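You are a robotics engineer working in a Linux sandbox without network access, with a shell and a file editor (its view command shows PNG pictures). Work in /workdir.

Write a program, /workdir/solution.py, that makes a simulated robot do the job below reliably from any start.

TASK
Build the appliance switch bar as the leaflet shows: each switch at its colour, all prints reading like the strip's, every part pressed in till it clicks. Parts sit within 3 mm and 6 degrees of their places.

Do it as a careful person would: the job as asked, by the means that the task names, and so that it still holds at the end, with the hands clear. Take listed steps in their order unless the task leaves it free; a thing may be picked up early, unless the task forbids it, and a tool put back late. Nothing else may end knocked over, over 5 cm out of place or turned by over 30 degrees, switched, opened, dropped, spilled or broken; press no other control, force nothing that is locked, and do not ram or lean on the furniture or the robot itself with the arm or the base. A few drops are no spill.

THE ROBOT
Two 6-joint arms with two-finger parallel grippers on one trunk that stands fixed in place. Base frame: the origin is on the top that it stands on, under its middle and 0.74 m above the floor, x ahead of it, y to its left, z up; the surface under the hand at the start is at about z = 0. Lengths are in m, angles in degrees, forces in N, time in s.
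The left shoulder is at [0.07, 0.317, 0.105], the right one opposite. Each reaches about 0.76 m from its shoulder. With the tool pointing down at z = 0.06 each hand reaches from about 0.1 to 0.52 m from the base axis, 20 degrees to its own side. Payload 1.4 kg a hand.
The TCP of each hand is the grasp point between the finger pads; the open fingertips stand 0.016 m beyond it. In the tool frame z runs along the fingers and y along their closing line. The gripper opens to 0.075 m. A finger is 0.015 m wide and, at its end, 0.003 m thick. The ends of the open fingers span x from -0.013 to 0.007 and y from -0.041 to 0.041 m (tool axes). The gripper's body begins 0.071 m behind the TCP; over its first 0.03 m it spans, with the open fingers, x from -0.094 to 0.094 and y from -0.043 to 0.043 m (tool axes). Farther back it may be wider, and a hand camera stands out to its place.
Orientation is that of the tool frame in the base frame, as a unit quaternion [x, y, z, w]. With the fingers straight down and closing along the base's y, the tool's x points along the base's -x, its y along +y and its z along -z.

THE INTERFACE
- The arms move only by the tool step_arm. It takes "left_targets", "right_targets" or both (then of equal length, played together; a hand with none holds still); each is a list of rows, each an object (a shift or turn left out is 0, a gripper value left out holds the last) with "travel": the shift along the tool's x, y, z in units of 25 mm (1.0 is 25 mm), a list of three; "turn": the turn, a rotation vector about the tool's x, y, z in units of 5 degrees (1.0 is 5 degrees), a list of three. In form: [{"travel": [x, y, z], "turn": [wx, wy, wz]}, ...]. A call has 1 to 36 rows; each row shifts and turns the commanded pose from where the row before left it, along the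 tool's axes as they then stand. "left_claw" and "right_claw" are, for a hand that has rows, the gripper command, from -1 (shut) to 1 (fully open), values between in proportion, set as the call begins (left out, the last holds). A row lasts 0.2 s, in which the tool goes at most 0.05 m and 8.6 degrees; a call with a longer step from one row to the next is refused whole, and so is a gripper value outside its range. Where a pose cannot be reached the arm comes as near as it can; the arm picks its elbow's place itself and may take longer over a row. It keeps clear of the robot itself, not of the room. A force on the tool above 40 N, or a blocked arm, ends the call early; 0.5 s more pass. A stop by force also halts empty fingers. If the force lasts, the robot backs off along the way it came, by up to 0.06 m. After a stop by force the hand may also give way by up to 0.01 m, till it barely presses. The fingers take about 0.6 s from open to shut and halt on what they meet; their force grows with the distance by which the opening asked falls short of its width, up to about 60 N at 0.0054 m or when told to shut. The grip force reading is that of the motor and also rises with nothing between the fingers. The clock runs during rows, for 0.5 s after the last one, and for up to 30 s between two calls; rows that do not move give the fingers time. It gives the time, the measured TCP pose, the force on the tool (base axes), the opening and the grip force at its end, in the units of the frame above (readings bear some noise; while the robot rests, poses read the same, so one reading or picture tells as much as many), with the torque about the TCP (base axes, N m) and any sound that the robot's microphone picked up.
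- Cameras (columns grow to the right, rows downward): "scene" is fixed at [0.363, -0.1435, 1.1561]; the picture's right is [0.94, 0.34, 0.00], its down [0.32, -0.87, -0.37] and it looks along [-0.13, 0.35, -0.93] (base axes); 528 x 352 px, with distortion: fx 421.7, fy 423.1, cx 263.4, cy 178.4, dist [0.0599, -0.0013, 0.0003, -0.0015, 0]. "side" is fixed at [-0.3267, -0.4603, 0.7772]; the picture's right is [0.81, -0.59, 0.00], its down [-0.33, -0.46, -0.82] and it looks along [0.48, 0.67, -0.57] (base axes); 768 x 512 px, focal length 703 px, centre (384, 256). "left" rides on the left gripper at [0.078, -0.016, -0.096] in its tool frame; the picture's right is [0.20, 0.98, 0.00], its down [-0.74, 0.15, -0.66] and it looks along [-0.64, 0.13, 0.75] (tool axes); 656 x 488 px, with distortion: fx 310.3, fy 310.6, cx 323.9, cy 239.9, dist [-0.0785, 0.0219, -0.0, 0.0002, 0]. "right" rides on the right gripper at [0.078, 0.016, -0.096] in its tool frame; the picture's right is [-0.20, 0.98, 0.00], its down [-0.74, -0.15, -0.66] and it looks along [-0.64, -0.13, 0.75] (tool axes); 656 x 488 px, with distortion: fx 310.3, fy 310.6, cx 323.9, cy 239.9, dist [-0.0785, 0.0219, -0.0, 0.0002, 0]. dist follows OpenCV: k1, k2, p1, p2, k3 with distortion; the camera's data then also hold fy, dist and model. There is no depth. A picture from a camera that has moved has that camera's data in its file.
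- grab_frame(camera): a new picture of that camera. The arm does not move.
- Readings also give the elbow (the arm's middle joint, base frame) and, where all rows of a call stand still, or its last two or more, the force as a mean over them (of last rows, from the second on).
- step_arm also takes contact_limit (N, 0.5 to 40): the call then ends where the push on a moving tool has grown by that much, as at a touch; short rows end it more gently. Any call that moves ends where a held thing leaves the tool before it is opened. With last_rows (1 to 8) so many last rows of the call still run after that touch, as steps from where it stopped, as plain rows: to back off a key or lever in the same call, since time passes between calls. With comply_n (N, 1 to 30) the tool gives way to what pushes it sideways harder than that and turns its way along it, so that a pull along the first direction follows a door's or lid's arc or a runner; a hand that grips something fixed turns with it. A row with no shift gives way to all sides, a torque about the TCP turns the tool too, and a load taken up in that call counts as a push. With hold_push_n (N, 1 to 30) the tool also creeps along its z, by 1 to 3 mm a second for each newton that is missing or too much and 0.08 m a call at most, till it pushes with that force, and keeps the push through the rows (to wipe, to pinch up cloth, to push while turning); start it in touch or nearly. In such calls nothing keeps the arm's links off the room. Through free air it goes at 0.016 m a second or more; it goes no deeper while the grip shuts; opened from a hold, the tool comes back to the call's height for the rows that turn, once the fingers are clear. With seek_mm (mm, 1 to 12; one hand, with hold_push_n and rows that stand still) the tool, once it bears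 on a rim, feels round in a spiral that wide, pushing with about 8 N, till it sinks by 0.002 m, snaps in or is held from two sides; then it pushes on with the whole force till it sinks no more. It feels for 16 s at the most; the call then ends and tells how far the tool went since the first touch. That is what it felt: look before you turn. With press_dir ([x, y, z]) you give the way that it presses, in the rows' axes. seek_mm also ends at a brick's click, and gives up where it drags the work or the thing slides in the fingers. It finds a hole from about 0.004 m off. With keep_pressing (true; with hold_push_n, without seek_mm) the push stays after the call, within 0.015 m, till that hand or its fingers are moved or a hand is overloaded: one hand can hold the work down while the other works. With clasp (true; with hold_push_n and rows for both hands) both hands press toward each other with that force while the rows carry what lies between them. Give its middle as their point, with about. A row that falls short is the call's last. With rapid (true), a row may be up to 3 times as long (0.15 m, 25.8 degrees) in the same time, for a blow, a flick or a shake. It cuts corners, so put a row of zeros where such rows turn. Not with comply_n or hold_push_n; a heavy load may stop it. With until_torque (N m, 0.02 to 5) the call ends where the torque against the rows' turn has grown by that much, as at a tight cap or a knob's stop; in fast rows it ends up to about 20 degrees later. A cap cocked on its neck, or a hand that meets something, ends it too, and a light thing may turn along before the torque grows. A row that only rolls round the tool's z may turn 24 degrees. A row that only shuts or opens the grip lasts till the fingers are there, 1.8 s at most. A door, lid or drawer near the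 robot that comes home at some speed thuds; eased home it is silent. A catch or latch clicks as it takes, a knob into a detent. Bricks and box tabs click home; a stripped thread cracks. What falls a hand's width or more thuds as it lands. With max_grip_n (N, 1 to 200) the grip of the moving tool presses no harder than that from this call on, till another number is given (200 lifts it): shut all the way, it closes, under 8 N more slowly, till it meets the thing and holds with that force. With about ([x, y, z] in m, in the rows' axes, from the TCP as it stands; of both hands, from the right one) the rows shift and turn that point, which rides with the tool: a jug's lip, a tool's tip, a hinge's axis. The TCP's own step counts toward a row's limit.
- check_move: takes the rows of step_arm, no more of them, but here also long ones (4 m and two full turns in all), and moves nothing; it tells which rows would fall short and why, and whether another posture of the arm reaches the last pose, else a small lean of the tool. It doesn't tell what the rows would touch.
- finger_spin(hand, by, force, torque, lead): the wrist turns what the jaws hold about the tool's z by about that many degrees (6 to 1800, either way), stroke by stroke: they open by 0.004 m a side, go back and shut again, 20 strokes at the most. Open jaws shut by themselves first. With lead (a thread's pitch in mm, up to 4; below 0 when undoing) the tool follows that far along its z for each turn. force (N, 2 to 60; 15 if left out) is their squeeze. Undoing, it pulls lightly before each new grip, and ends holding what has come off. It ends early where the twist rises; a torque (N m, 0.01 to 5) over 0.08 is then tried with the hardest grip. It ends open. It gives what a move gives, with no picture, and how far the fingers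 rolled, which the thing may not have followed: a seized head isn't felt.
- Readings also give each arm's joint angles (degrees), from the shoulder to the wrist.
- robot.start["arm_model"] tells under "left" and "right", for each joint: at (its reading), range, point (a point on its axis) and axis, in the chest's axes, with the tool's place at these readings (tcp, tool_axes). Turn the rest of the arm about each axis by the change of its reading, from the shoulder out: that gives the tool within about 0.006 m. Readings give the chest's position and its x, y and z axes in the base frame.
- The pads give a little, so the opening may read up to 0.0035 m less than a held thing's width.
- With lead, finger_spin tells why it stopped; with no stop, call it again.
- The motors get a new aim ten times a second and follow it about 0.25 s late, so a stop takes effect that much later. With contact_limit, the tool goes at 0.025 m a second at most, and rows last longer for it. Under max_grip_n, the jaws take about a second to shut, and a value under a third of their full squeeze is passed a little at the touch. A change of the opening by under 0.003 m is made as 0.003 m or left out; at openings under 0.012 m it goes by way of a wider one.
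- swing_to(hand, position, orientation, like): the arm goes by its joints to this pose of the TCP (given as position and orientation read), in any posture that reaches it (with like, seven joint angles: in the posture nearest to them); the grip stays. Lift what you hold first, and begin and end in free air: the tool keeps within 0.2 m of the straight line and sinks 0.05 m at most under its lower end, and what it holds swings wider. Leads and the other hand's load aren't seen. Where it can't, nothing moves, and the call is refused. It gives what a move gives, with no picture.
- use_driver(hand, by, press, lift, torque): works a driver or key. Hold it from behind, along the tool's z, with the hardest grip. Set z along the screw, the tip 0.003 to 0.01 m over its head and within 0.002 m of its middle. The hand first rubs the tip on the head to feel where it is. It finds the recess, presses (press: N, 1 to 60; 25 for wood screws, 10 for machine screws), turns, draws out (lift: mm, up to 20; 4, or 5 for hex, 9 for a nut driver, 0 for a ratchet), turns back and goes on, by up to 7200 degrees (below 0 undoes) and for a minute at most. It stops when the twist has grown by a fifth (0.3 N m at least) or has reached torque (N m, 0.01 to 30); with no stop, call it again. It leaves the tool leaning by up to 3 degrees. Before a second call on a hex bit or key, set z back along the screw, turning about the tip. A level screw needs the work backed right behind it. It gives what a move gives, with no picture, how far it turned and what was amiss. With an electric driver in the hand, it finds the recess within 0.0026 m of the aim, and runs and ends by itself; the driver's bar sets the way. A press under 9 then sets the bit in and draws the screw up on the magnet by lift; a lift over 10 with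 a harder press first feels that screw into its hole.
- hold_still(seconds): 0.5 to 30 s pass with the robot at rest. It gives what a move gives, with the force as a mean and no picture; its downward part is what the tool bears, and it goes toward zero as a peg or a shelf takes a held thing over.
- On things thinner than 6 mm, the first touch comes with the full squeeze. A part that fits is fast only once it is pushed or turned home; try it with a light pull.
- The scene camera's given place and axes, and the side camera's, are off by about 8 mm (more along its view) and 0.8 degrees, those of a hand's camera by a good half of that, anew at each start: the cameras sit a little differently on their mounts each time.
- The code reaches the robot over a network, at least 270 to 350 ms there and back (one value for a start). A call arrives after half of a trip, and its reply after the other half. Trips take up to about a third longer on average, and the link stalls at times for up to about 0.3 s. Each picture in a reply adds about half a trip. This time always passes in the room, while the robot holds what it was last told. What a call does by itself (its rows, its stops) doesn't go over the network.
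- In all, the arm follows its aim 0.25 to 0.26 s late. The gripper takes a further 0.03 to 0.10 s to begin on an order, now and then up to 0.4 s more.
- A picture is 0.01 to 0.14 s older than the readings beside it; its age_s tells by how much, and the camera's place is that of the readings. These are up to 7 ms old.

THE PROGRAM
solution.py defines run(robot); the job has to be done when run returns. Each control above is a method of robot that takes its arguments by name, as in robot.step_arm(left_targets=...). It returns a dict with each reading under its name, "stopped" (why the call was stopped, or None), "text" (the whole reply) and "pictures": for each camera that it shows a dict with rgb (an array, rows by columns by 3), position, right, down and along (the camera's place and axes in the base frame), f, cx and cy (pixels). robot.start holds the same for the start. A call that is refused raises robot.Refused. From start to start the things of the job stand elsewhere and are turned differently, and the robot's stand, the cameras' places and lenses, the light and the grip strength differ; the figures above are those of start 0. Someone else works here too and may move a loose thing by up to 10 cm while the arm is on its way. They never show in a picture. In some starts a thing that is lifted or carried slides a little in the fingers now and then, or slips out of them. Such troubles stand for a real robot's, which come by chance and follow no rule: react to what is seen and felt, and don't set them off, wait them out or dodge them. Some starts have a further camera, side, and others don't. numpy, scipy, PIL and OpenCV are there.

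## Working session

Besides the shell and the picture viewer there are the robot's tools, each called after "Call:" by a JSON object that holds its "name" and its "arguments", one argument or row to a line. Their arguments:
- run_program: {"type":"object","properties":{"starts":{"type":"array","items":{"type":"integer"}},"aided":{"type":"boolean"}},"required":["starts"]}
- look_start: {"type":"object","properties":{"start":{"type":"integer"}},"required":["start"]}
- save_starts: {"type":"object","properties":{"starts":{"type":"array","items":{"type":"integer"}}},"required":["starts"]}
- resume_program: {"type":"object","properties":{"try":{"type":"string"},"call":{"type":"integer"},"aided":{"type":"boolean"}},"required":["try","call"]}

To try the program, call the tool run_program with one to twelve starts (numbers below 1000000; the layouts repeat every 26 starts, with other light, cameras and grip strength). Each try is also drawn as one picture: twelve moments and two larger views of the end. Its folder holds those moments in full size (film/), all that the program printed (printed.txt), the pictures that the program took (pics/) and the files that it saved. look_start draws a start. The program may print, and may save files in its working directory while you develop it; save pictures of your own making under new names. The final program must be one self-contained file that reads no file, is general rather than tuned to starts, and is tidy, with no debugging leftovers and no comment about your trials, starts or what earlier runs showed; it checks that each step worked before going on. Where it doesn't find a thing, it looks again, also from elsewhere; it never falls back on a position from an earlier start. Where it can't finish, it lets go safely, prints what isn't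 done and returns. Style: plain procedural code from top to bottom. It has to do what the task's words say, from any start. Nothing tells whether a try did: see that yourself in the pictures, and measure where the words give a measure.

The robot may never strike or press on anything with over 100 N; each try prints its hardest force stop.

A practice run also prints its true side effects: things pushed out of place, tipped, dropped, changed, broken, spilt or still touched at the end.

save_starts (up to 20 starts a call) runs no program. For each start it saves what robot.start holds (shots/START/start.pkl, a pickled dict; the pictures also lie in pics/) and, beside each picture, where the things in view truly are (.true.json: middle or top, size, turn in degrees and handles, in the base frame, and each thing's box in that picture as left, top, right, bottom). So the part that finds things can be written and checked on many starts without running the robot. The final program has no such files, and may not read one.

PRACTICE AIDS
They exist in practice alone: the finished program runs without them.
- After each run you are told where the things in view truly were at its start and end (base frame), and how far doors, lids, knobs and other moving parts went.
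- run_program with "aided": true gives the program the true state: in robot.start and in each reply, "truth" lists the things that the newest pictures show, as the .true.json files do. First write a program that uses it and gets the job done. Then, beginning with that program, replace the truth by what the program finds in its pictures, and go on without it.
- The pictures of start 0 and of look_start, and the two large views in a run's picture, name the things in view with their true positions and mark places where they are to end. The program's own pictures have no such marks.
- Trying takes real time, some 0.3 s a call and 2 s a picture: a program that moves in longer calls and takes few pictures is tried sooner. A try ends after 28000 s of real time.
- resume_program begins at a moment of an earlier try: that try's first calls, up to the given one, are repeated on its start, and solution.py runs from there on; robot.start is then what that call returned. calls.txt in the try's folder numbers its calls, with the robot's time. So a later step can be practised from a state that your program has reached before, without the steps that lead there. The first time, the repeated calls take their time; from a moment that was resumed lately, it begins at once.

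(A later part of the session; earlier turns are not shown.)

```bash
cd /workdir; cat src/3_vision.py
```

```text
# ---------------------------------------------------------------- fitting shapes to pictures

def make_view(picture, camera=None):
    """An undistorted picture with its camera's pose and maps of its edges by direction."""
    lens = np.array([(picture["f"], 0, picture["cx"]), (0, picture.get("fy", picture["f"]), picture["cy"]), (0, 0, 1)])
    size = picture["rgb"].shape[1::-1]
    maps = cv2.initUndistortRectifyMap(lens, np.array(picture.get("dist", np.zeros(5)), float), None, lens, size, cv2.CV_32F)
    rgb = cv2.remap(picture["rgb"].astype(np.float32), *maps, cv2.INTER_CUBIC, borderMode=cv2.BORDER_REPLICATE)
    rgb = cv2.GaussianBlur(np.clip(rgb, 0, 255), (0, 0), 0.6)
    if camera is None:
        camera = shift(*np.multiply(picture["position"], 1000))
        camera[:3, :3] = Rotation.from_matrix(np.transpose([picture[k] for k in ("right", "down", "along")])).as_matrix()
    return Record(rgb=rgb, lens=lens, size=np.array(size), camera=camera, screens=[], edge_maps={})


def edge_maps(view, blur):
    if 0 not in view.edge_maps:
        soft = cv2.GaussianBlur(np.sqrt(view.rgb + 8), (0, 0), 0.7)
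        dx, dy = (cv2.Sobel(soft, cv2.CV_32F, k, 1 - k, scale=1 / 8) for k in (1, 0))
        xx, xy, yy = ((a * b).sum(2) for a, b in ((dx, dx), (dx, dy), (dy, dy)))
        strength, angle = (xx + yy) / (xx + yy + 0.12), np.arctan2(2 * xy, xx - yy)
        view.edge_maps[0] = [strength * np.maximum(np.cos(angle - np.float32(k * np.pi / 4)), 0) ** 2 for k in range(8)]
    if blur not in view.edge_maps:
        kernel = cv2.getStructuringElement(cv2.MORPH_ELLIPSE, (blur | 1, blur | 1))
        maps = np.array([cv2.GaussianBlur(cv2.dilate(one, kernel), (0, 0), blur / 2) for one in view.edge_maps[0]])
        maps -= 0.6 * maps.mean(0)
        maps[:, [0, -1]] = maps[:, :, [0, -1]] = 0
        view.edge_maps[blur] = maps
    return view.edge_maps[blur]


def project(view, points, pose=np.eye(4)):
    seen = carry(inv(view.camera) @ pose, points) @ view.lens.T
    return seen[..., :2] / np.maximum(seen[..., 2:], 1e-3)


def in_frame(view, pixels, border):
    return ((pixels > border) & (pixels < view.size - 1 - border)).all(-1)


def colours_at(view, pixels):
    pixels = np.atleast_3d(pixels.astype(np.float32)).reshape(len(pixels), -1, 2)
    return cv2.remap(view.rgb, pixels, None, cv2.INTER_LINEAR, borderMode=cv2.BORDER_REPLICATE)


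def visible_edges(view, shape, pose, screens=None):
    """The shape's edge points that can be seen, with the edges' normals in the picture."""
    pixels = project(view, shape.points, pose)
    along = project(view, shape.points + shape.directions, pose) - pixels
    length = norm(along, axis=1)
    shown = in_frame(view, pixels, 4) & (length > 0.15)
    if shape.planes is not None:
        shown[shown] = ~hidden(shape.planes, shape.points[shown], (inv(pose) @ view.camera)[:3, 3])
    if screens is not None:
        shown[shown] = ~hidden(screens, carry(pose, shape.points[shown]), view.camera[:3, 3])
    return shape.points[shown], along[shown, ::-1] * (-1, 1) / length[shown, None]


def rate(view, shape, poses, blur, screens=None, most=160):
    """How well each of some like poses of the shape lies on the picture's edges."""
    points, normals = visible_edges(view, shape, poses[0], screens)
    if len(points) < 12:
        return np.zeros(len(poses))
    every = len(points) // most + 1
    layer = np.round(np.arctan2(normals[::every, 1], normals[::every, 0]) * 8 / np.pi).astype(int) % 8
    x, y = np.moveaxis(np.clip(project(view, points[::every], poses) + 0.5, 0, view.size - 1).astype(int), -1, 0)
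    return edge_maps(view, blur)[layer, y, x].mean(1)


def edge_offsets(view, pixels, normals, reach):
    """How far along its normal the picture has an edge for each pixel, and how far to trust it."""
    steps = np.arange(-reach - 2.0, reach + 3)
    across = pixels[:, None] + steps[:, None] * normals[:, None]
    profile = sum(colours_at(view, across + k * normals[:, None, ::-1] * (-1, 1)) for k in (-2, 0, 2)) / 3
    slope = norm(profile[:, 2:] - profile[:, :-2], axis=2) / 2
    middle = slope[:, 1:-1]
    contrast = middle / np.sqrt(profile[:, 2:-2].mean(2) / 128 + 0.15)
    peaks = (middle >= slope[:, :-2]) & (middle > slope[:, 2:]) & (contrast > 4.5)
    merit = peaks * np.sqrt(contrast) * np.exp(-(steps[2:-2] / reach) ** 2)
    row, best = np.arange(len(pixels)), merit.argmax(1)
    a, b, c = (slope[row, best + k] for k in range(3))
    trust = peaks[row, best] * np.minimum(1, contrast[row, best] / 16)
    return np.where(trust > 0, steps[best + 2] + 0.5 * (a - c) / np.minimum(a - 2 * b + c, -1e-6), 0), trust


def align(view, shape, pose, pivot, doubt, screens=None, move=np.zeros(6), reaches=(6, 4, 3, 2, 2)):
    """Moves the shape about the pivot, within the doubt, till its edges lie on the picture's."""
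    local, prior = inv(pivot) @ pose, np.diag(1 / np.square(doubt))
    for reach in reaches:
        points, normals = visible_edges(view, shape, pivot @ twist(move) @ local, screens)
        if len(points) < 12:
            return Record(pose=pose, score=0, count=0)
        pixels = project(view, points, pivot @ twist(move) @ local)
        offsets, trust = edge_offsets(view, pixels, normals, reach)
        nudged = project(view, points, pivot @ twist(move + np.eye(6) * 0.01) @ local)
        slope = ((nudged - pixels) * normals).sum(2).T / 0.01
        change = np.zeros(6)
        for _ in range(4):
            misses = offsets - slope @ change
            weights = trust / (1 + (misses * 4 / reach) ** 2) ** 2 * 4 / reach ** 2
            knowledge = slope.T @ (slope * weights[:, None])
            change = np.linalg.solve(knowledge + prior, slope.T @ (weights * offsets) - prior @ move)
        move = move + change
    hits = (trust > 0) & (np.abs(misses) < 0.8)
    return Record(pose=pivot @ twist(move) @ local, score=hits.mean(), count=len(points), move=move, knowledge=knowledge)


def fit(view, shape, pose, pivot, doubt, screens=None, enough=0.7, tries=3):
    """Like align, but if that fails it searches the whole doubt from coarse to fine."""
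    doubt = np.array(doubt, float)
    best = align(view, shape, pose, pivot, doubt, screens)
    for _ in range(tries):
        if best.score >= enough:
            break
        moves = np.zeros((1, 6))
        for blur, share in ((9, 1), (5, 0.4), (3, 0.15)):
            moves = np.r_[moves, moves[job.random.integers(len(moves), size=2500)] + job.random.normal(size=(2500, 6)) * doubt * share]
            moves = moves[np.argsort(-rate(view, shape, pivot @ twist(moves) @ inv(pivot) @ pose, blur, screens))[:12]]
        for move in moves[[0, 5]]:
            best = max(best, align(view, shape, pose, pivot, doubt, screens, move), key=lambda result: result.score)
    return best


def calibrate_mount(hand, view):
    """Finds where the camera sits on the gripper from the edges of the fingers."""
    edges = []
    for side, corners in ((-1, [(7.44, 2.83, 15.96), (6.8, 0, 15.96), (7.57, 7.74, -11.82), (7.62, 21.11, -44),
                                (-4.98, -0.4, 14.61), (-45.9, 2.05, -32)]),
                          (1, [(7.77, 2.69, 15.7), (6.78, 0, 15.7), (8.08, 7.29, -11.96), (8.21, 22.11, -48),
                               (-4.59, -0.38, 14.54), (-45.5, 1.83, -32)])):
        corners = (np.array(corners) + (0, hand.width / 2, 0)) * (1, side * hand.side, 1)
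        edges += list(corners[[(0, 2), (2, 3), (0, 1), (4, 5)], :])
    points, directions = spread_along(edges, 1)
    fingers = Record(points=points, directions=directions, planes=None)
    view.camera = hand.mount
    result = fit(view, fingers, np.eye(4), shift(*hand.mount[:3, 3]), (5, 5, 5, 0.3, 0.3, 0.3), enough=0.9)
    if result.score > 0.6:
        hand.mount = inv(result.pose) @ hand.mount
    return result.score > 0.6


def built_shape():
    """The bar with all that has been fitted to it so far."""
    pieces = [(BAR, np.eye(4))] + [(SHAPES[part.kind], part.pose) for part in job.parts if part.fitted and part.kind != "grommet"]
    return Record(points=np.concatenate([carry(pose, shape.points) for shape, pose in pieces]),
                  directions=np.concatenate([shape.directions @ pose[:3, :3].T for shape, pose in pieces]),
                  planes=faces(np.concatenate([carry(pose, shape.solids) for shape, pose in pieces])))


def look(hand):
    """A picture from the hand, placed by the bar where that is in sight, else by the arm's model."""
    picture = take_picture(hand.name)
    tool = tool_at(hand, hand.q)
    view = make_view(picture, tool @ hand.mount)
    gripper = list(gripper_solids(hand.width))
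    held = [] if hand.held is None else list(carry(hand.grip, SHAPES[hand.held.kind].solids))
    screens = faces([*carry(tool, np.array(gripper + held)), *arm_solids(hand, hand.q)[:-2], *LEAFLETS])
    slope = sensitivity(hand, hand.q)
    floor = np.array([0.45, 0.45, 0.45, 0.17, 0.17, 0.17])
    doubt = np.sqrt(np.diag(slope @ hand.doubt @ slope.T) + 4 * floor ** 2)
    bar = built_shape()
    view.placed = False
    if len(visible_edges(view, bar, np.eye(4), screens)[0]) > 70:
        result = fit(view, bar, np.eye(4), tool, doubt, screens, 0.65, 2 if hand.calibrated else 10)
        view.placed = result.score > (0.5 if hand.calibrated else 0.62) and result.count > 70
        if view.placed:
            tool = inv(result.pose) @ tool
            learn(hand, hand.q, tool, np.diag(floor ** 2) + 4 * inv(result.knowledge + np.eye(6) * 1e-3))
    view.hand, view.tool, view.camera = hand, tool, tool @ hand.mount
    view.bias = inv(tool) @ tool_at(hand, hand.q)
    if hand.held is not None:
        hand.held.pose = tool @ hand.grip
    view.screens = [*carry(tool, np.array(gripper)), *arm_solids(hand, hand.q)[:-2]]
    view.doubt = np.where(view.placed, floor * 2, doubt)
    if view.placed:
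        read_strip(view)
    return view


def search_bar(view):
    """Likely poses of the bar on the bench, in the frame that the view's camera is given in."""
    places = lattice(np.arange(120, 460, 6), np.arange(-150, 520, 6))
    places = places[np.argsort(norm(places - places.mean(0), axis=1))]
    blur = 3 if view.camera[2, 3] > 600 else 9
    board = np.r_[lattice((-150, -138, 138, 150), (-30, 0, 30), [18]), lattice(np.arange(-120, 121, 40), [45], [18])]
    guesses = []
    for angle in np.arange(-126, -53, 4):
        poses = shift(*places.T, 0) @ turn("z", angle)
        poses = poses[in_frame(view, project(view, poses[:, :3, 3]), 20)]
        if len(poses):
            red, green, _ = np.moveaxis(colours_at(view, project(view, board, poses)), -1, 0)
            scores = rate(view, BAR, poses, blur) * (red > 1.13 * green).mean(1)
            guesses += [(scores[k], poses[k]) for k in np.argsort(-scores)[:40:10]]
    guesses.sort(key=lambda guess: -guess[0])
    doubt = (8, 8, 8, 1, 1, 3) if blur == 3 else (15, 15, 12, 4, 4, 4)
    results = [fit(view, BAR, pose, pose, doubt, tries=int(blur > 3)) for score, pose in guesses[:12] if score > 0.6 * guesses[0][0]]
    return max(results, key=lambda result: result.score, default=Record(score=0))


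# ---------------------------------------------------------------- recognising the parts

LEGIBLE = 1000  # the evidence for a module's kind once its print has been read


def hue_name(colours):
    """The rocker colour of each pixel, or "" where it is too pale or too dark for one."""
    hue, saturation, value = cv2.cvtColor(np.float32(colours).reshape(-1, 1, 3) / 255, cv2.COLOR_RGB2HSV)[:, 0].T
    names = np.select([(hue < 14) | (hue > 330), (hue > 38) & (hue < 66) & (saturation > 0.6),
                       (hue > 112) & (hue < 170) & (saturation > 0.42), (hue > 195) & (hue < 250)], COLOURS, "")
    return np.where((saturation > 0.33) & (saturation * value > 0.1), names, "")


def commonest_hue(colours, share):
    names = hue_name(colours)
    best = max(COLOURS, key=lambda name: (names == name).sum())
    return best if (names == best).mean() > share else "fuse"


def read_print(view, pose, kind):
    """1 where the module's print (a word over a bar) is upright, -1 where it is upside down, 0 where it is not legible."""
    patch = lattice(np.arange(-7.5, 7.6, 0.5), np.arange(-13, 13.1, 0.5), [FLANGE + (0.25 if kind == "fuse" else 3)])
    grey = colours_at(view, project(view, patch, pose)).mean(2).reshape(31, 53) * (-1 if kind == "yellow" else 1)
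    x, y = np.abs(patch[:, 0]).reshape(31, 53)[4:-4, 4:-4], patch[:, 1].reshape(31, 53)[4:-4, 4:-4]
    if kind == "fuse":
        ink = 1.0 * (x < 5.8) * (np.abs(y - 6.4) < 2.3) + (x < 4.8) * (np.abs(y + 7.5) < 0.9)
    else:
        ink = 0.4 * (np.abs(y - 6.3) < 1.7) + (x < 3.6) * (np.abs(y + 7.6) < 1.4)
    grey, *prints = (cv2.GaussianBlur(one, (0, 0), 1) - cv2.GaussianBlur(one, (0, 1), 7)
                     for one in map(np.float32, (grey, ink, ink[:, ::-1])))
    upright, reverse = (cv2.matchTemplate(grey, one, cv2.TM_CCOEFF_NORMED).max() for one in prints)
    return np.sign(upright - reverse) * (max(upright, reverse) > 0.82 and abs(upright - reverse) > 0.1)


def read_module(view, part, screens):
    """Reads a module's colour and which way its print runs. Glare hides colours, so the lack of one counts for little."""
    eye = (inv(part.pose) @ view.camera)[:3, 3]
    face = lattice(np.arange(-7.5, 8), np.arange(-12.5, 13), [FLANGE + 1.5])
    rim = np.r_[lattice([-9.6, 9.6], np.arange(-12.5, 13), [FLANGE + 1.7]), lattice(np.arange(-7.5, 8), [-14.3, 14.3], [FLANGE + 1.7])]
    outward = np.where(np.abs(rim[:, 0]) > 9, np.sign(rim[:, 0]) * eye[0], np.sign(rim[:, 1]) * eye[1])
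    points, facing = np.r_[face, rim], np.r_[np.full(len(face), eye[2] - FLANGE), 2 * outward] / norm(eye)
    pixels = project(view, points, part.pose)
    shown = (facing > 0.25) & in_frame(view, pixels, 2) & ~hidden(SHAPES["module"].planes, points, eye, 0.6)
    shown &= ~hidden(screens, carry(part.pose, points), view.camera[:3, 3], 1)
    area = facing[shown].sum() * (view.lens[0, 0] / norm(eye)) ** 2
    if area < 25:
        return
    kind = commonest_hue(colours_at(view, pixels[shown]), 0.35)
    way = read_print(view, part.pose, kind) if shown[:len(face)].mean() > 0.85 and area > 150 else 0
    evidence = LEGIBLE if way else min(area, 600) if kind != "fuse" else 25 * (area > 250)
    if evidence > 0.7 * part.evidence:
        part.kind, part.evidence = kind, evidence
    if way < 0:
        part.pose = part.pose @ turn("z", 180)


def read_strip(view):
    """Notes the colour of the strip's mark at each slot that is in full view; a fuse has none."""
    screens = screens_for(view)
    for x, votes in zip(SLOTS, job.strip):
        points = lattice(x + np.arange(-8, 9, 4), (-38, -35.5), [18.2])
        pixels = project(view, points)
        if in_frame(view, pixels, 4).all() and not hidden(screens, points, view.camera[:3, 3]).any():
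            votes.append(commonest_hue(colours_at(view, pixels), 0.5))


def screens_for(view, part=None):
    others = [carry(other.pose, SHAPES[other.kind].solids) for other in job.parts if other is not part]
    return faces([*view.screens, *BAR.solids, *LEAFLETS, *(solid for solids in others for solid in solids)])


def is_bench(colours):
    """The bench is a pale green."""
    red, green, blue = np.moveaxis(np.log(colours + 6), -1, 0)
    greenness = green - (red + blue) / 2
    return (greenness > 0.075) & (greenness < 0.5) & (red - green < 0.04)


def looks_right(view, kind, pose, screens):
    """Whether the picture has the part's colour where it would be: white on a module's top, black all over a grommet."""
    if kind in FRAMES:
        return True
    if kind == "grommet":
        points = carry(pose, circle(0, 0, CAP / 2, 9))
    else:
        solids = carry(pose, SHAPES[kind].solids)
        quads = sides(solids[:2])[faces(solids[:2])[..., 2].T > 0.6]
        rims = np.concatenate([quads, (quads + np.roll(quads, 1, 1)) / 2], 1)
        points = (0.86 * rims + 0.14 * rims.mean(1, keepdims=True)).reshape(-1, 3)
        screens = np.concatenate([screens, faces(solids)], 1)
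    points = points[in_frame(view, project(view, points), 2) & ~hidden(screens, points, view.camera[:3, 3])]
    everything = view.rgb[::8, ::8].reshape(-1, 3)
    if len(points) < 3 or not is_bench(everything).any():
        return False
    colours = colours_at(view, project(view, points))[:, 0]
    brightness = np.percentile(colours.mean(1), 65) / np.median(everything[is_bench(everything)].mean(1))
    return brightness < 0.8 if kind == "grommet" else brightness > 0.88 and is_bench(colours).mean() < 0.6


def fixtures(kind, form="solids"):
    """The planes of what a part of this kind could lie on or against."""
    parts = [part for part in job.parts if part.fitted or part.kind in FRAMES and part.kind != kind]
    return faces([*BAR.solids, *RACK, *LEAFLETS, *(solid for part in parts for solid in carry(part.pose, getattr(SHAPES[part.kind], form)))])


def on_support(kind, points):
    """The points, brought to the height of the bench or the level surface above it."""
    planes, points = fixtures(kind, "hull"), np.multiply(points, (1, 1, 0))
    levels = (BOX_TOP + GRID_THICK, FLOOR, 18, 12, 6)
    return points + np.outer(np.select([distance(planes, points + (0, 0, z - 2)) < 0 for z in levels], levels), (0, 0, 1))


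def at_rest(part):
    """The part's pose, set down on what is under it, if it is close to a way of resting there."""
    up = part.pose[2, :3]
    for rest in RESTS[part.kind]:
        ups = (rest @ turn("z", np.arange(0, 360, 3 if part.kind == "grommet" else 180)))[:, 2, :3]
        for height in rest[2, 3] + np.r_[0, on_support(part.kind, [part.pose[:3, 3]])[:, 2]]:
            if (ups @ up).max() > 0.99 and abs(part.pose[2, 3] - height) < 4:
                pose = part.pose @ twist(np.r_[0, 0, 0, np.degrees(np.cross(ups[(ups @ up).argmax()], up))])
                return raised(pose, height - pose[2, 3])
    return None


def least_score(kind):
    """The share of its edges that a part must show; a black one shows few."""
    return 0.44 if kind == "grommet" else 0.53


def new_part(kind, pose, score):
    return Record(kind=kind, pose=pose, score=score, fitted=False, evidence=0, failures=0, misses=0)


def best_of(parts):
    return max(parts, key=lambda part: part.score, default=None)


def could_lie(kind, pose, planes, leeway):
    """Whether the part would neither float nor be sunk into something."""
    points = carry(pose, SHAPES[kind].points)
    return -leeway < min(distance(planes, points).min(), points[:, 2].min()) < leeway + 4


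def match(view, kind, places, turns, screens, doubt, tried, blur):
    """The fits that pass for a part at one of the places, turned in one of the ways."""
    shape, planes, guesses = SHAPES[kind], fixtures(kind), []
    places = places[np.argsort(norm(places - places.mean(0), axis=1))]
    for turned in turns:
        poses = shift(*places.T) @ turned
        scores = rate(view, shape, poses, blur, most=70)
        guesses.append((scores.max(), poses[scores.argmax()]))
    guesses.sort(key=lambda guess: -guess[0])
    results = [fit(view, shape, pose, shift(*pose[:3, 3]), np.hypot(doubt, view.doubt), screens, tries=int(blur > 5))
               for _, pose in guesses[:tried]]
    return [new_part(kind, result.pose, result.score) for result in results
            if result.score > least_score(kind) and result.count > (80 if blur > 5 else 30)
            and could_lie(kind, result.pose, planes, 2.8 + view.doubt[2]) and looks_right(view, kind, result.pose, screens)]


def search_resting(view, kind, place, screens):
    """Fits of a module or grommet that rests on something level about this place."""
    places, found = on_support(kind, lattice(np.arange(-18, 19, 3), np.arange(-18, 19, 3), [0]) + place), []
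    blur = 3 if norm(view.camera[:3, 3] - places[0]) > 230 else 5
    for rest in RESTS[kind]:
        angles = np.arange(0, 360 if abs(rest[2, 2]) < 0.9 else 180 if kind == "module" else 1, 10)
        turns = turn("z", angles) @ shift(*-carry(rest, (0, 0, -5 * (kind == "module")))[:2], 0) @ rest
        found += match(view, kind, places, turns, screens, (4, 4, 1, 1, 1, 8), 5 if rest is ON_SIDE else 2, blur)
    return [part for part in found if part.score > 0.6 or at_rest(part) is not None and part.pose[2, 3] < (8 if kind == "grommet" else 26)]


def search_fallen(view, kind, screens, around=None):
    """Fits of a module or grommet that lies on or against whatever stands on the bench, a module in any pose."""
    eye, bench = view.camera[:3, 3], is_bench(view.rgb)
    brightness = view.rgb.mean(2) / np.median(view.rgb.mean(2)[bench]) if bench.any() else bench
    alike = ~bench & (view.rgb[..., 0] < 1.2 * view.rgb[..., 1]) & (brightness < 0.8 if kind == "grommet" else brightness > 0.35)
    places = lattice(np.arange(*BENCH[:2], 4), np.arange(*BENCH[2:], 4), (13, 31, 70, 84))
    places = places[norm(places - eye, axis=1) < 300 if around is None else norm(places - around, axis=1) < 32]
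    places = places[in_plain_sight(view, places)]
    x, y = project(view, places).astype(int).T
    places = places[cv2.blur(alike.astype(np.float32), (25, 25))[y, x] > 0.35]
    gap = np.minimum(distance(fixtures(kind), places), places[:, 2])
    places = places[(gap > 4) & (gap < 20) & ~hidden(screens, places, eye, -3)]
    spins = Rotation.from_quat(job.random.normal(size=(1200, 4))).as_rotvec()
    turns, found = twist(np.degrees(np.c_[0 * spins, spins])) @ shift(0, 0, 5), []
    while len(places) > 5:
        near = norm(places - places[0], axis=1) < (60 if kind in MODULES else 32)
        if kind in MODULES:
            found += match(view, kind, places[near], turns, screens, (4, 4, 6, 8, 8, 8), 16, 9)
        else:
            found += search_resting(view, kind, places[near].mean(0), screens)
        places = places[~near]
    return [part for part in found if part.score > least_score(kind) + 0.18]


def refit(view, part, share=0.65):
    """Looks for the part close to where it was. Gives True, False, or None if that place is out of sight."""
    shape, screens = SHAPES[part.kind], screens_for(view, part)
    whole = (~hidden(shape.planes, shape.points, (inv(part.pose) @ view.camera)[:3, 3])).sum()
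    if len(visible_edges(view, shape, part.pose, screens)[0]) < whole * (0.3 if part.kind in FRAMES else share):
        return None
    pose, doubt = at_rest(part), (2.5, 2.5, 1, 1, 1, 4)
    if pose is None:
        pose, doubt = part.pose, doubt if part.kind in FRAMES and part.pose[2, 2] > 0.999 else (3, 3, 3, 4, 4, 4)
    result = fit(view, shape, pose, shift(*pose[:3, 3]), np.hypot(doubt, view.doubt), screens, 0.68, 2)
    if result.score < least_score(part.kind) or not looks_right(view, part.kind, result.pose, screens):
        return False
    part.pose, part.score = result.pose, result.score
    if part.kind in MODULES:
        read_module(view, part, screens)
    return True


def reconsider(view, part, score):
    """Whether another pose at its place suits the part better: a grommet looks much alike in all, and by a fixture a part may lean."""
    screens, place = screens_for(view, part), part.pose[:3, 3]
    rivals = search_resting(view, "grommet", place, screens) if part.kind == "grommet" else []
    if part.kind in MODULES and distance(fixtures(part.kind), carry(part.pose, SHAPES[part.kind].points)).min() < 8:
        rivals += search_fallen(view, part.kind, screens, place)
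    best = best_of(rival for rival in rivals if rival.score > score + 0.07 and is_new(rival, part))
    if best is not None:
        dbg('  RECONSIDERED', '%.2f -> %.2f' % (score, best.score), part.pose[2, :3], best.pose[2, :3], best.pose[:3, 3] - place)
        part.pose, part.score, part.evidence = best.pose, best.score, min(part.evidence, LEGIBLE - 1)
    return best is not None


def in_plain_sight(view, points):
    rays = view.camera[:3, 3] - points
    return (in_frame(view, project(view, points), 22) & (norm(rays, axis=1) < 400) & (rays[:, 2] > 0.55 * norm(rays, axis=1))
            & ~hidden(faces(view.screens), points, view.camera[:3, 3], 7))


def forget(part):
    job.parts = [other for other in job.parts if other is not part]


def is_new(part, but=None):
    return is_over_bench(part.pose[:3, 3], 8) and all(
        norm(part.pose[:3, 3] - other.pose[:3, 3]) > 18 for other in job.parts if other.kind not in FRAMES and other is not but)


def adopt(view, found):
    """Adds the best of some fits to the list of parts, and gives it."""
    part = best_of(filter(is_new, found))
    if part is not None:
        if part.kind in MODULES:
            read_module(view, part, screens_for(view))
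        job.parts.append(part)
    return part


def search_frame(view, kind):
    """The grid or the plate, wherever it lies or leans in this view, or None."""
    shape, screens = SHAPES[kind], screens_for(view)
    places = lattice(np.arange(BENCH[0] + 100, BENCH[1] - 100, 5), np.arange(-150, BENCH[3], 5), (0, 12, 30, BOX_TOP))
    places = places[in_frame(view, project(view, places), 0) & (norm(places - view.camera[:3, 3], axis=1) < 380)]
    places = places[np.argsort(norm(project(view, places) - view.size / 2, axis=1))]
    for roll in (0, -20, 20, -40, 40) if len(places) else ():
        guesses = []
        for angle in range(-90, 90, 4):
            poses = shift(*places.T) @ turn("z", angle) @ turn("x", roll)
            scores = rate(view, shape, poses, 9, most=60)
            guesses += [(scores[k], poses[k]) for k in np.argsort(-scores)[:24:8]]
        guesses.sort(key=lambda guess: -guess[0])
        best = best_of(result for _, pose in guesses[:12]
                       if (result := fit(view, shape, pose, pose, (6, 6, 8, 8, 5, 3), screens, tries=1)).count > 90)
        if best is not None and best.score > 0.68:
            return new_part(kind, best.pose, best.score)
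    return None


def notice(view, but=None):
    """Brings the list of loose parts up to date with what this view shows."""
    for part in [part for part in job.parts if not part.fitted and part is not view.hand.held and part is not but]:
        if in_plain_sight(view, part.pose[None, :3, 3])[0] and refit(view, part) is False and part.kind not in FRAMES:
            forget(part)
    for kind in set(FRAMES) - {part.kind for part in job.parts}:
        job.parts += filter(None, [search_frame(view, kind)])
    pixels = lattice(np.arange(3, view.size[0], 4), np.arange(3, view.size[1], 4))
    pixels = pixels[~is_bench(colours_at(view, pixels)[:, 0])]
    rays = np.c_[pixels, np.ones(len(pixels))] @ (view.camera[:3, :3] @ inv(view.lens)).T
    eye = view.camera[:3, 3]
    rays = rays[rays[:, 2] < -0.5 * norm(rays, axis=1)]
    points = eye + rays * (12 - eye[2]) / rays[:, 2:]
    points = points[is_over_bench(points) & (norm(points - eye, axis=1) < 420)]
    held = [carry(part.pose, solid) for part in job.parts if part is view.hand.held for solid in SHAPES[part.kind].hull]
    known = faces([*view.screens, *held, *surroundings(view.hand)])
    on_bench = eye + (points - eye) * (eye[2] - 1) / (eye[2] - 12)
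    points = points[~hidden(known, on_bench, eye, 3)]
    for _ in range(8):
        if len(points) < 8:
            break
        areas = (4 * norm(points - eye, axis=1) / view.lens[0, 0]) ** 2
        near = norm(points[::3, None] - points, axis=2) < 20
        if (near @ areas).max() < 130:
            break
        place = points[near[(near @ areas).argmax()]].mean(0)
        part = adopt(view, [one for kind in ("module", "grommet") for one in search_resting(view, kind, place, screens_for(view))])
        if part is not None:
            points = points[~hidden(faces(carry(part.pose, SHAPES[part.kind].hull)), points, eye, 4)]
        points = points[norm(points - place, axis=1) > 22]
```

```bash
cd /workdir; cat src/4_search.py
```

```text
# ---------------------------------------------------------------- looking round

def park(hand):
    """Folds the arm where it is, then swings it aside."""
    anchor(hand)
    follow(hand, [np.r_[hand.aim[0], FOLDED[1:5], hand.aim[5]], hand.aside])


def make_room_for(hand):
    other = job.hands["right" if hand.name == "left" else "left"]
    if np.abs(other.q - other.aside).max() > 5:
        travel(other, other.aside)


def reach_any(hand, postures):
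    """Goes to the first of some postures that there is a clear way to."""
    for q in postures[:4]:
        try:
            travel(hand, q, 75)
            return True
        except Trouble:
            continue
    return False


def viewpoints(hand, target, ranges, margin=20):
    """Clear postures from which the hand's camera sees a point, the nearest first."""
    angle, tilt, reach = lattice(np.arange(0, 360, 15), (-25, -12, 0, 12, 25), ranges).T
    sight = np.outer(reach, (-0.33, 0.05 * hand.side, 0.94)) + hand.mount[:3, 3]
    q = joints_for(hand, shift(*target) @ turn("z", angle) @ turn("y", tilt) @ DOWN @ shift(*-sight.T))
    q = q[slack(q) > 1]
    if len(q):
        planes = faces(surroundings(hand))
        q = q[clearance(hand, q, planes, 75, load_points(hand)) > margin]
        eyes = (tool_at(hand, q) @ hand.mount)[:, :3, 3]
        q = q[[not hidden(planes, [np.add(target, (0, 0, 20))], eye)[0] for eye in eyes]]
    return q[np.argsort(norm((q - hand.q) * EFFORT, axis=1))]


def find_bar():
    """Finds the bar roughly, and with that where the arms stand in its frame."""
    hand = job.hands["left"]
    for swing in (None, -10, -45, 25):
        if swing is None:
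            view = make_view(take_picture("scene"))
        else:
            follow(hand, [np.array([swing, -25, 115, 85, 0, 0.0])])
            view = make_view(take_picture("left"), hand.read @ hand.mount)
        result = search_bar(view)
        if result.score > 0.4:
            level = shift(*result.pose[:2, 3], 0) @ turn("z", np.degrees(np.arctan2(result.pose[1, 0], result.pose[0, 0])))
            for each in job.hands.values():
                each.stand, each.errors, each.doubt = inv(level) @ each.foot, 0 * ERROR_SIZES, np.diag(ERROR_SIZES ** 2)
                # The tool itself is nearly where it is read, whatever the joints' offsets.
                q = np.array([0, 15, 100, 65, 0, 0.0])
                learn(each, q, tool_at(each, q), np.diag(np.square([14, 14, 5, 30, 30, 30])))
            if calibrate_arm(hand):
                return
    raise Trouble("the bar was not found")


def calibrate_arm(hand):
    """Looks at the bar from unlike postures."""
    make_room_for(hand)
    nearest = np.clip(hand.stand[0, 3], -70, 100)
    tried, sights = [], 0
    for attempt in range(10):
        target = (nearest + (job.random.uniform(-50, 50) if attempt else 0), 0, 40)
        q = viewpoints(hand, target, (190, 230) if attempt < 5 else (190, 240, 290), 25 if sights else 45 - 2 * attempt)
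        if len(q):
            novelty = np.min([norm(q - old, axis=1) for old in tried], 0) if tried else -norm(q[:, 4:], axis=1)
            reach_any(hand, q[np.argsort(0.2 * norm(q - hand.q, axis=1) - np.minimum(novelty, 70))])
            tried.append(hand.q)
            sights += look(hand).placed
            hand.calibrated = sights >= 2
        if sights == 4:
            break
    hand.usable = hand.calibrated
    return hand.calibrated


def call_on(hand):
    """Readies an arm for work."""
    make_room_for(hand)
    if not hand.calibrated and not calibrate_arm(hand):
        raise Trouble("the %s arm can't see the bar" % hand.name)


def explore(found, around=None, fallen=None):
    """Looks over the bench, or the part of it round a place, till found() holds.
    Failing that, the pictures are searched for a part of the fallen kind in any pose."""
    cells = lattice(np.arange(BENCH[0] + 20, BENCH[1] - 40, 30), np.arange(BENCH[2] + 50, BENCH[3] - 20, 30), [20])
    if around is not None:
        cells = cells[norm(cells[:, :2] - around[:2], axis=1) < 130]
    cells[distance(BAR.planes, cells) < 8, 2] = 62
    for hand in job.hands.values():
        cells = cells[distance(faces(arm_solids(hand, hand.q)[:5]), cells) > 8]
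    views = []
    for hand, reach in zip(job.hands.values(), (570, 520)):
        for _ in range(20):
            mine = norm(cells[:, :2] - hand.stand[:2, 3], axis=1) < reach
            if found() or not mine.any():
                break
            if not hand.calibrated and not calibrate_arm(hand):
                break
            make_room_for(hand)
            first = np.argmin(np.where(mine, norm(cells - tool_at(hand, hand.q)[:3, 3], axis=1), np.inf))
            target = cells[mine & (norm(cells - cells[first], axis=1) < 150)].mean(0)
            choices = viewpoints(hand, target, (240, 280))[:60]
            if not len(choices):
                choices = viewpoints(hand, cells[first], (180, 240, 300))[:60]
            gripper = gripper_solids(75)
            gains = [in_plain_sight(Record(camera=tool @ hand.mount, lens=hand.lens, size=hand.size, screens=carry(tool, gripper)), cells).sum()
                     for tool in tool_at(hand, choices)] if len(choices) else []
            if reach_any(hand, choices[np.argsort(-np.divide(gains, 150 + norm((choices - hand.q) * EFFORT, axis=1)))]):
                view = look(hand)
                notice(view)
                views.append(view)
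                seen = in_plain_sight(view, cells) & ~hidden(faces([*BAR.solids, *LEAFLETS]), cells, view.camera[:3, 3])
            else:
                seen = np.zeros(len(cells), bool)
            cells = cells[~seen & ((np.arange(len(cells)) != first) | (seen.sum() > 3))]
    for view in views if fallen in (*MODULES, "grommet") else ():
        if not found():
            adopt(view, search_fallen(view, fallen, screens_for(view)))
            dbg('  FALLEN', fallen, found() and (job.parts[-1].pose[:3, 3], job.parts[-1].pose[2, :3], job.parts[-1].score))
    return found()


def get_ready(robot):
    job.robot, job.reading = robot, robot.start
    for name in ("left", "right"):
        set_up_hand(name)
    take_reading(robot.start)
    for hand in job.hands.values():
        view = make_view(robot.start["pictures"][hand.name])
        hand.lens, hand.size = view.lens, view.size
        known = calibrate_mount(hand, view)
        park(hand)
        if not known:
            calibrate_mount(hand, make_view(take_picture(hand.name)))
    find_bar()
    job.parts += [new_part(kind, pose, 0) for kind, pose in RACK_PLACES.items()]
```

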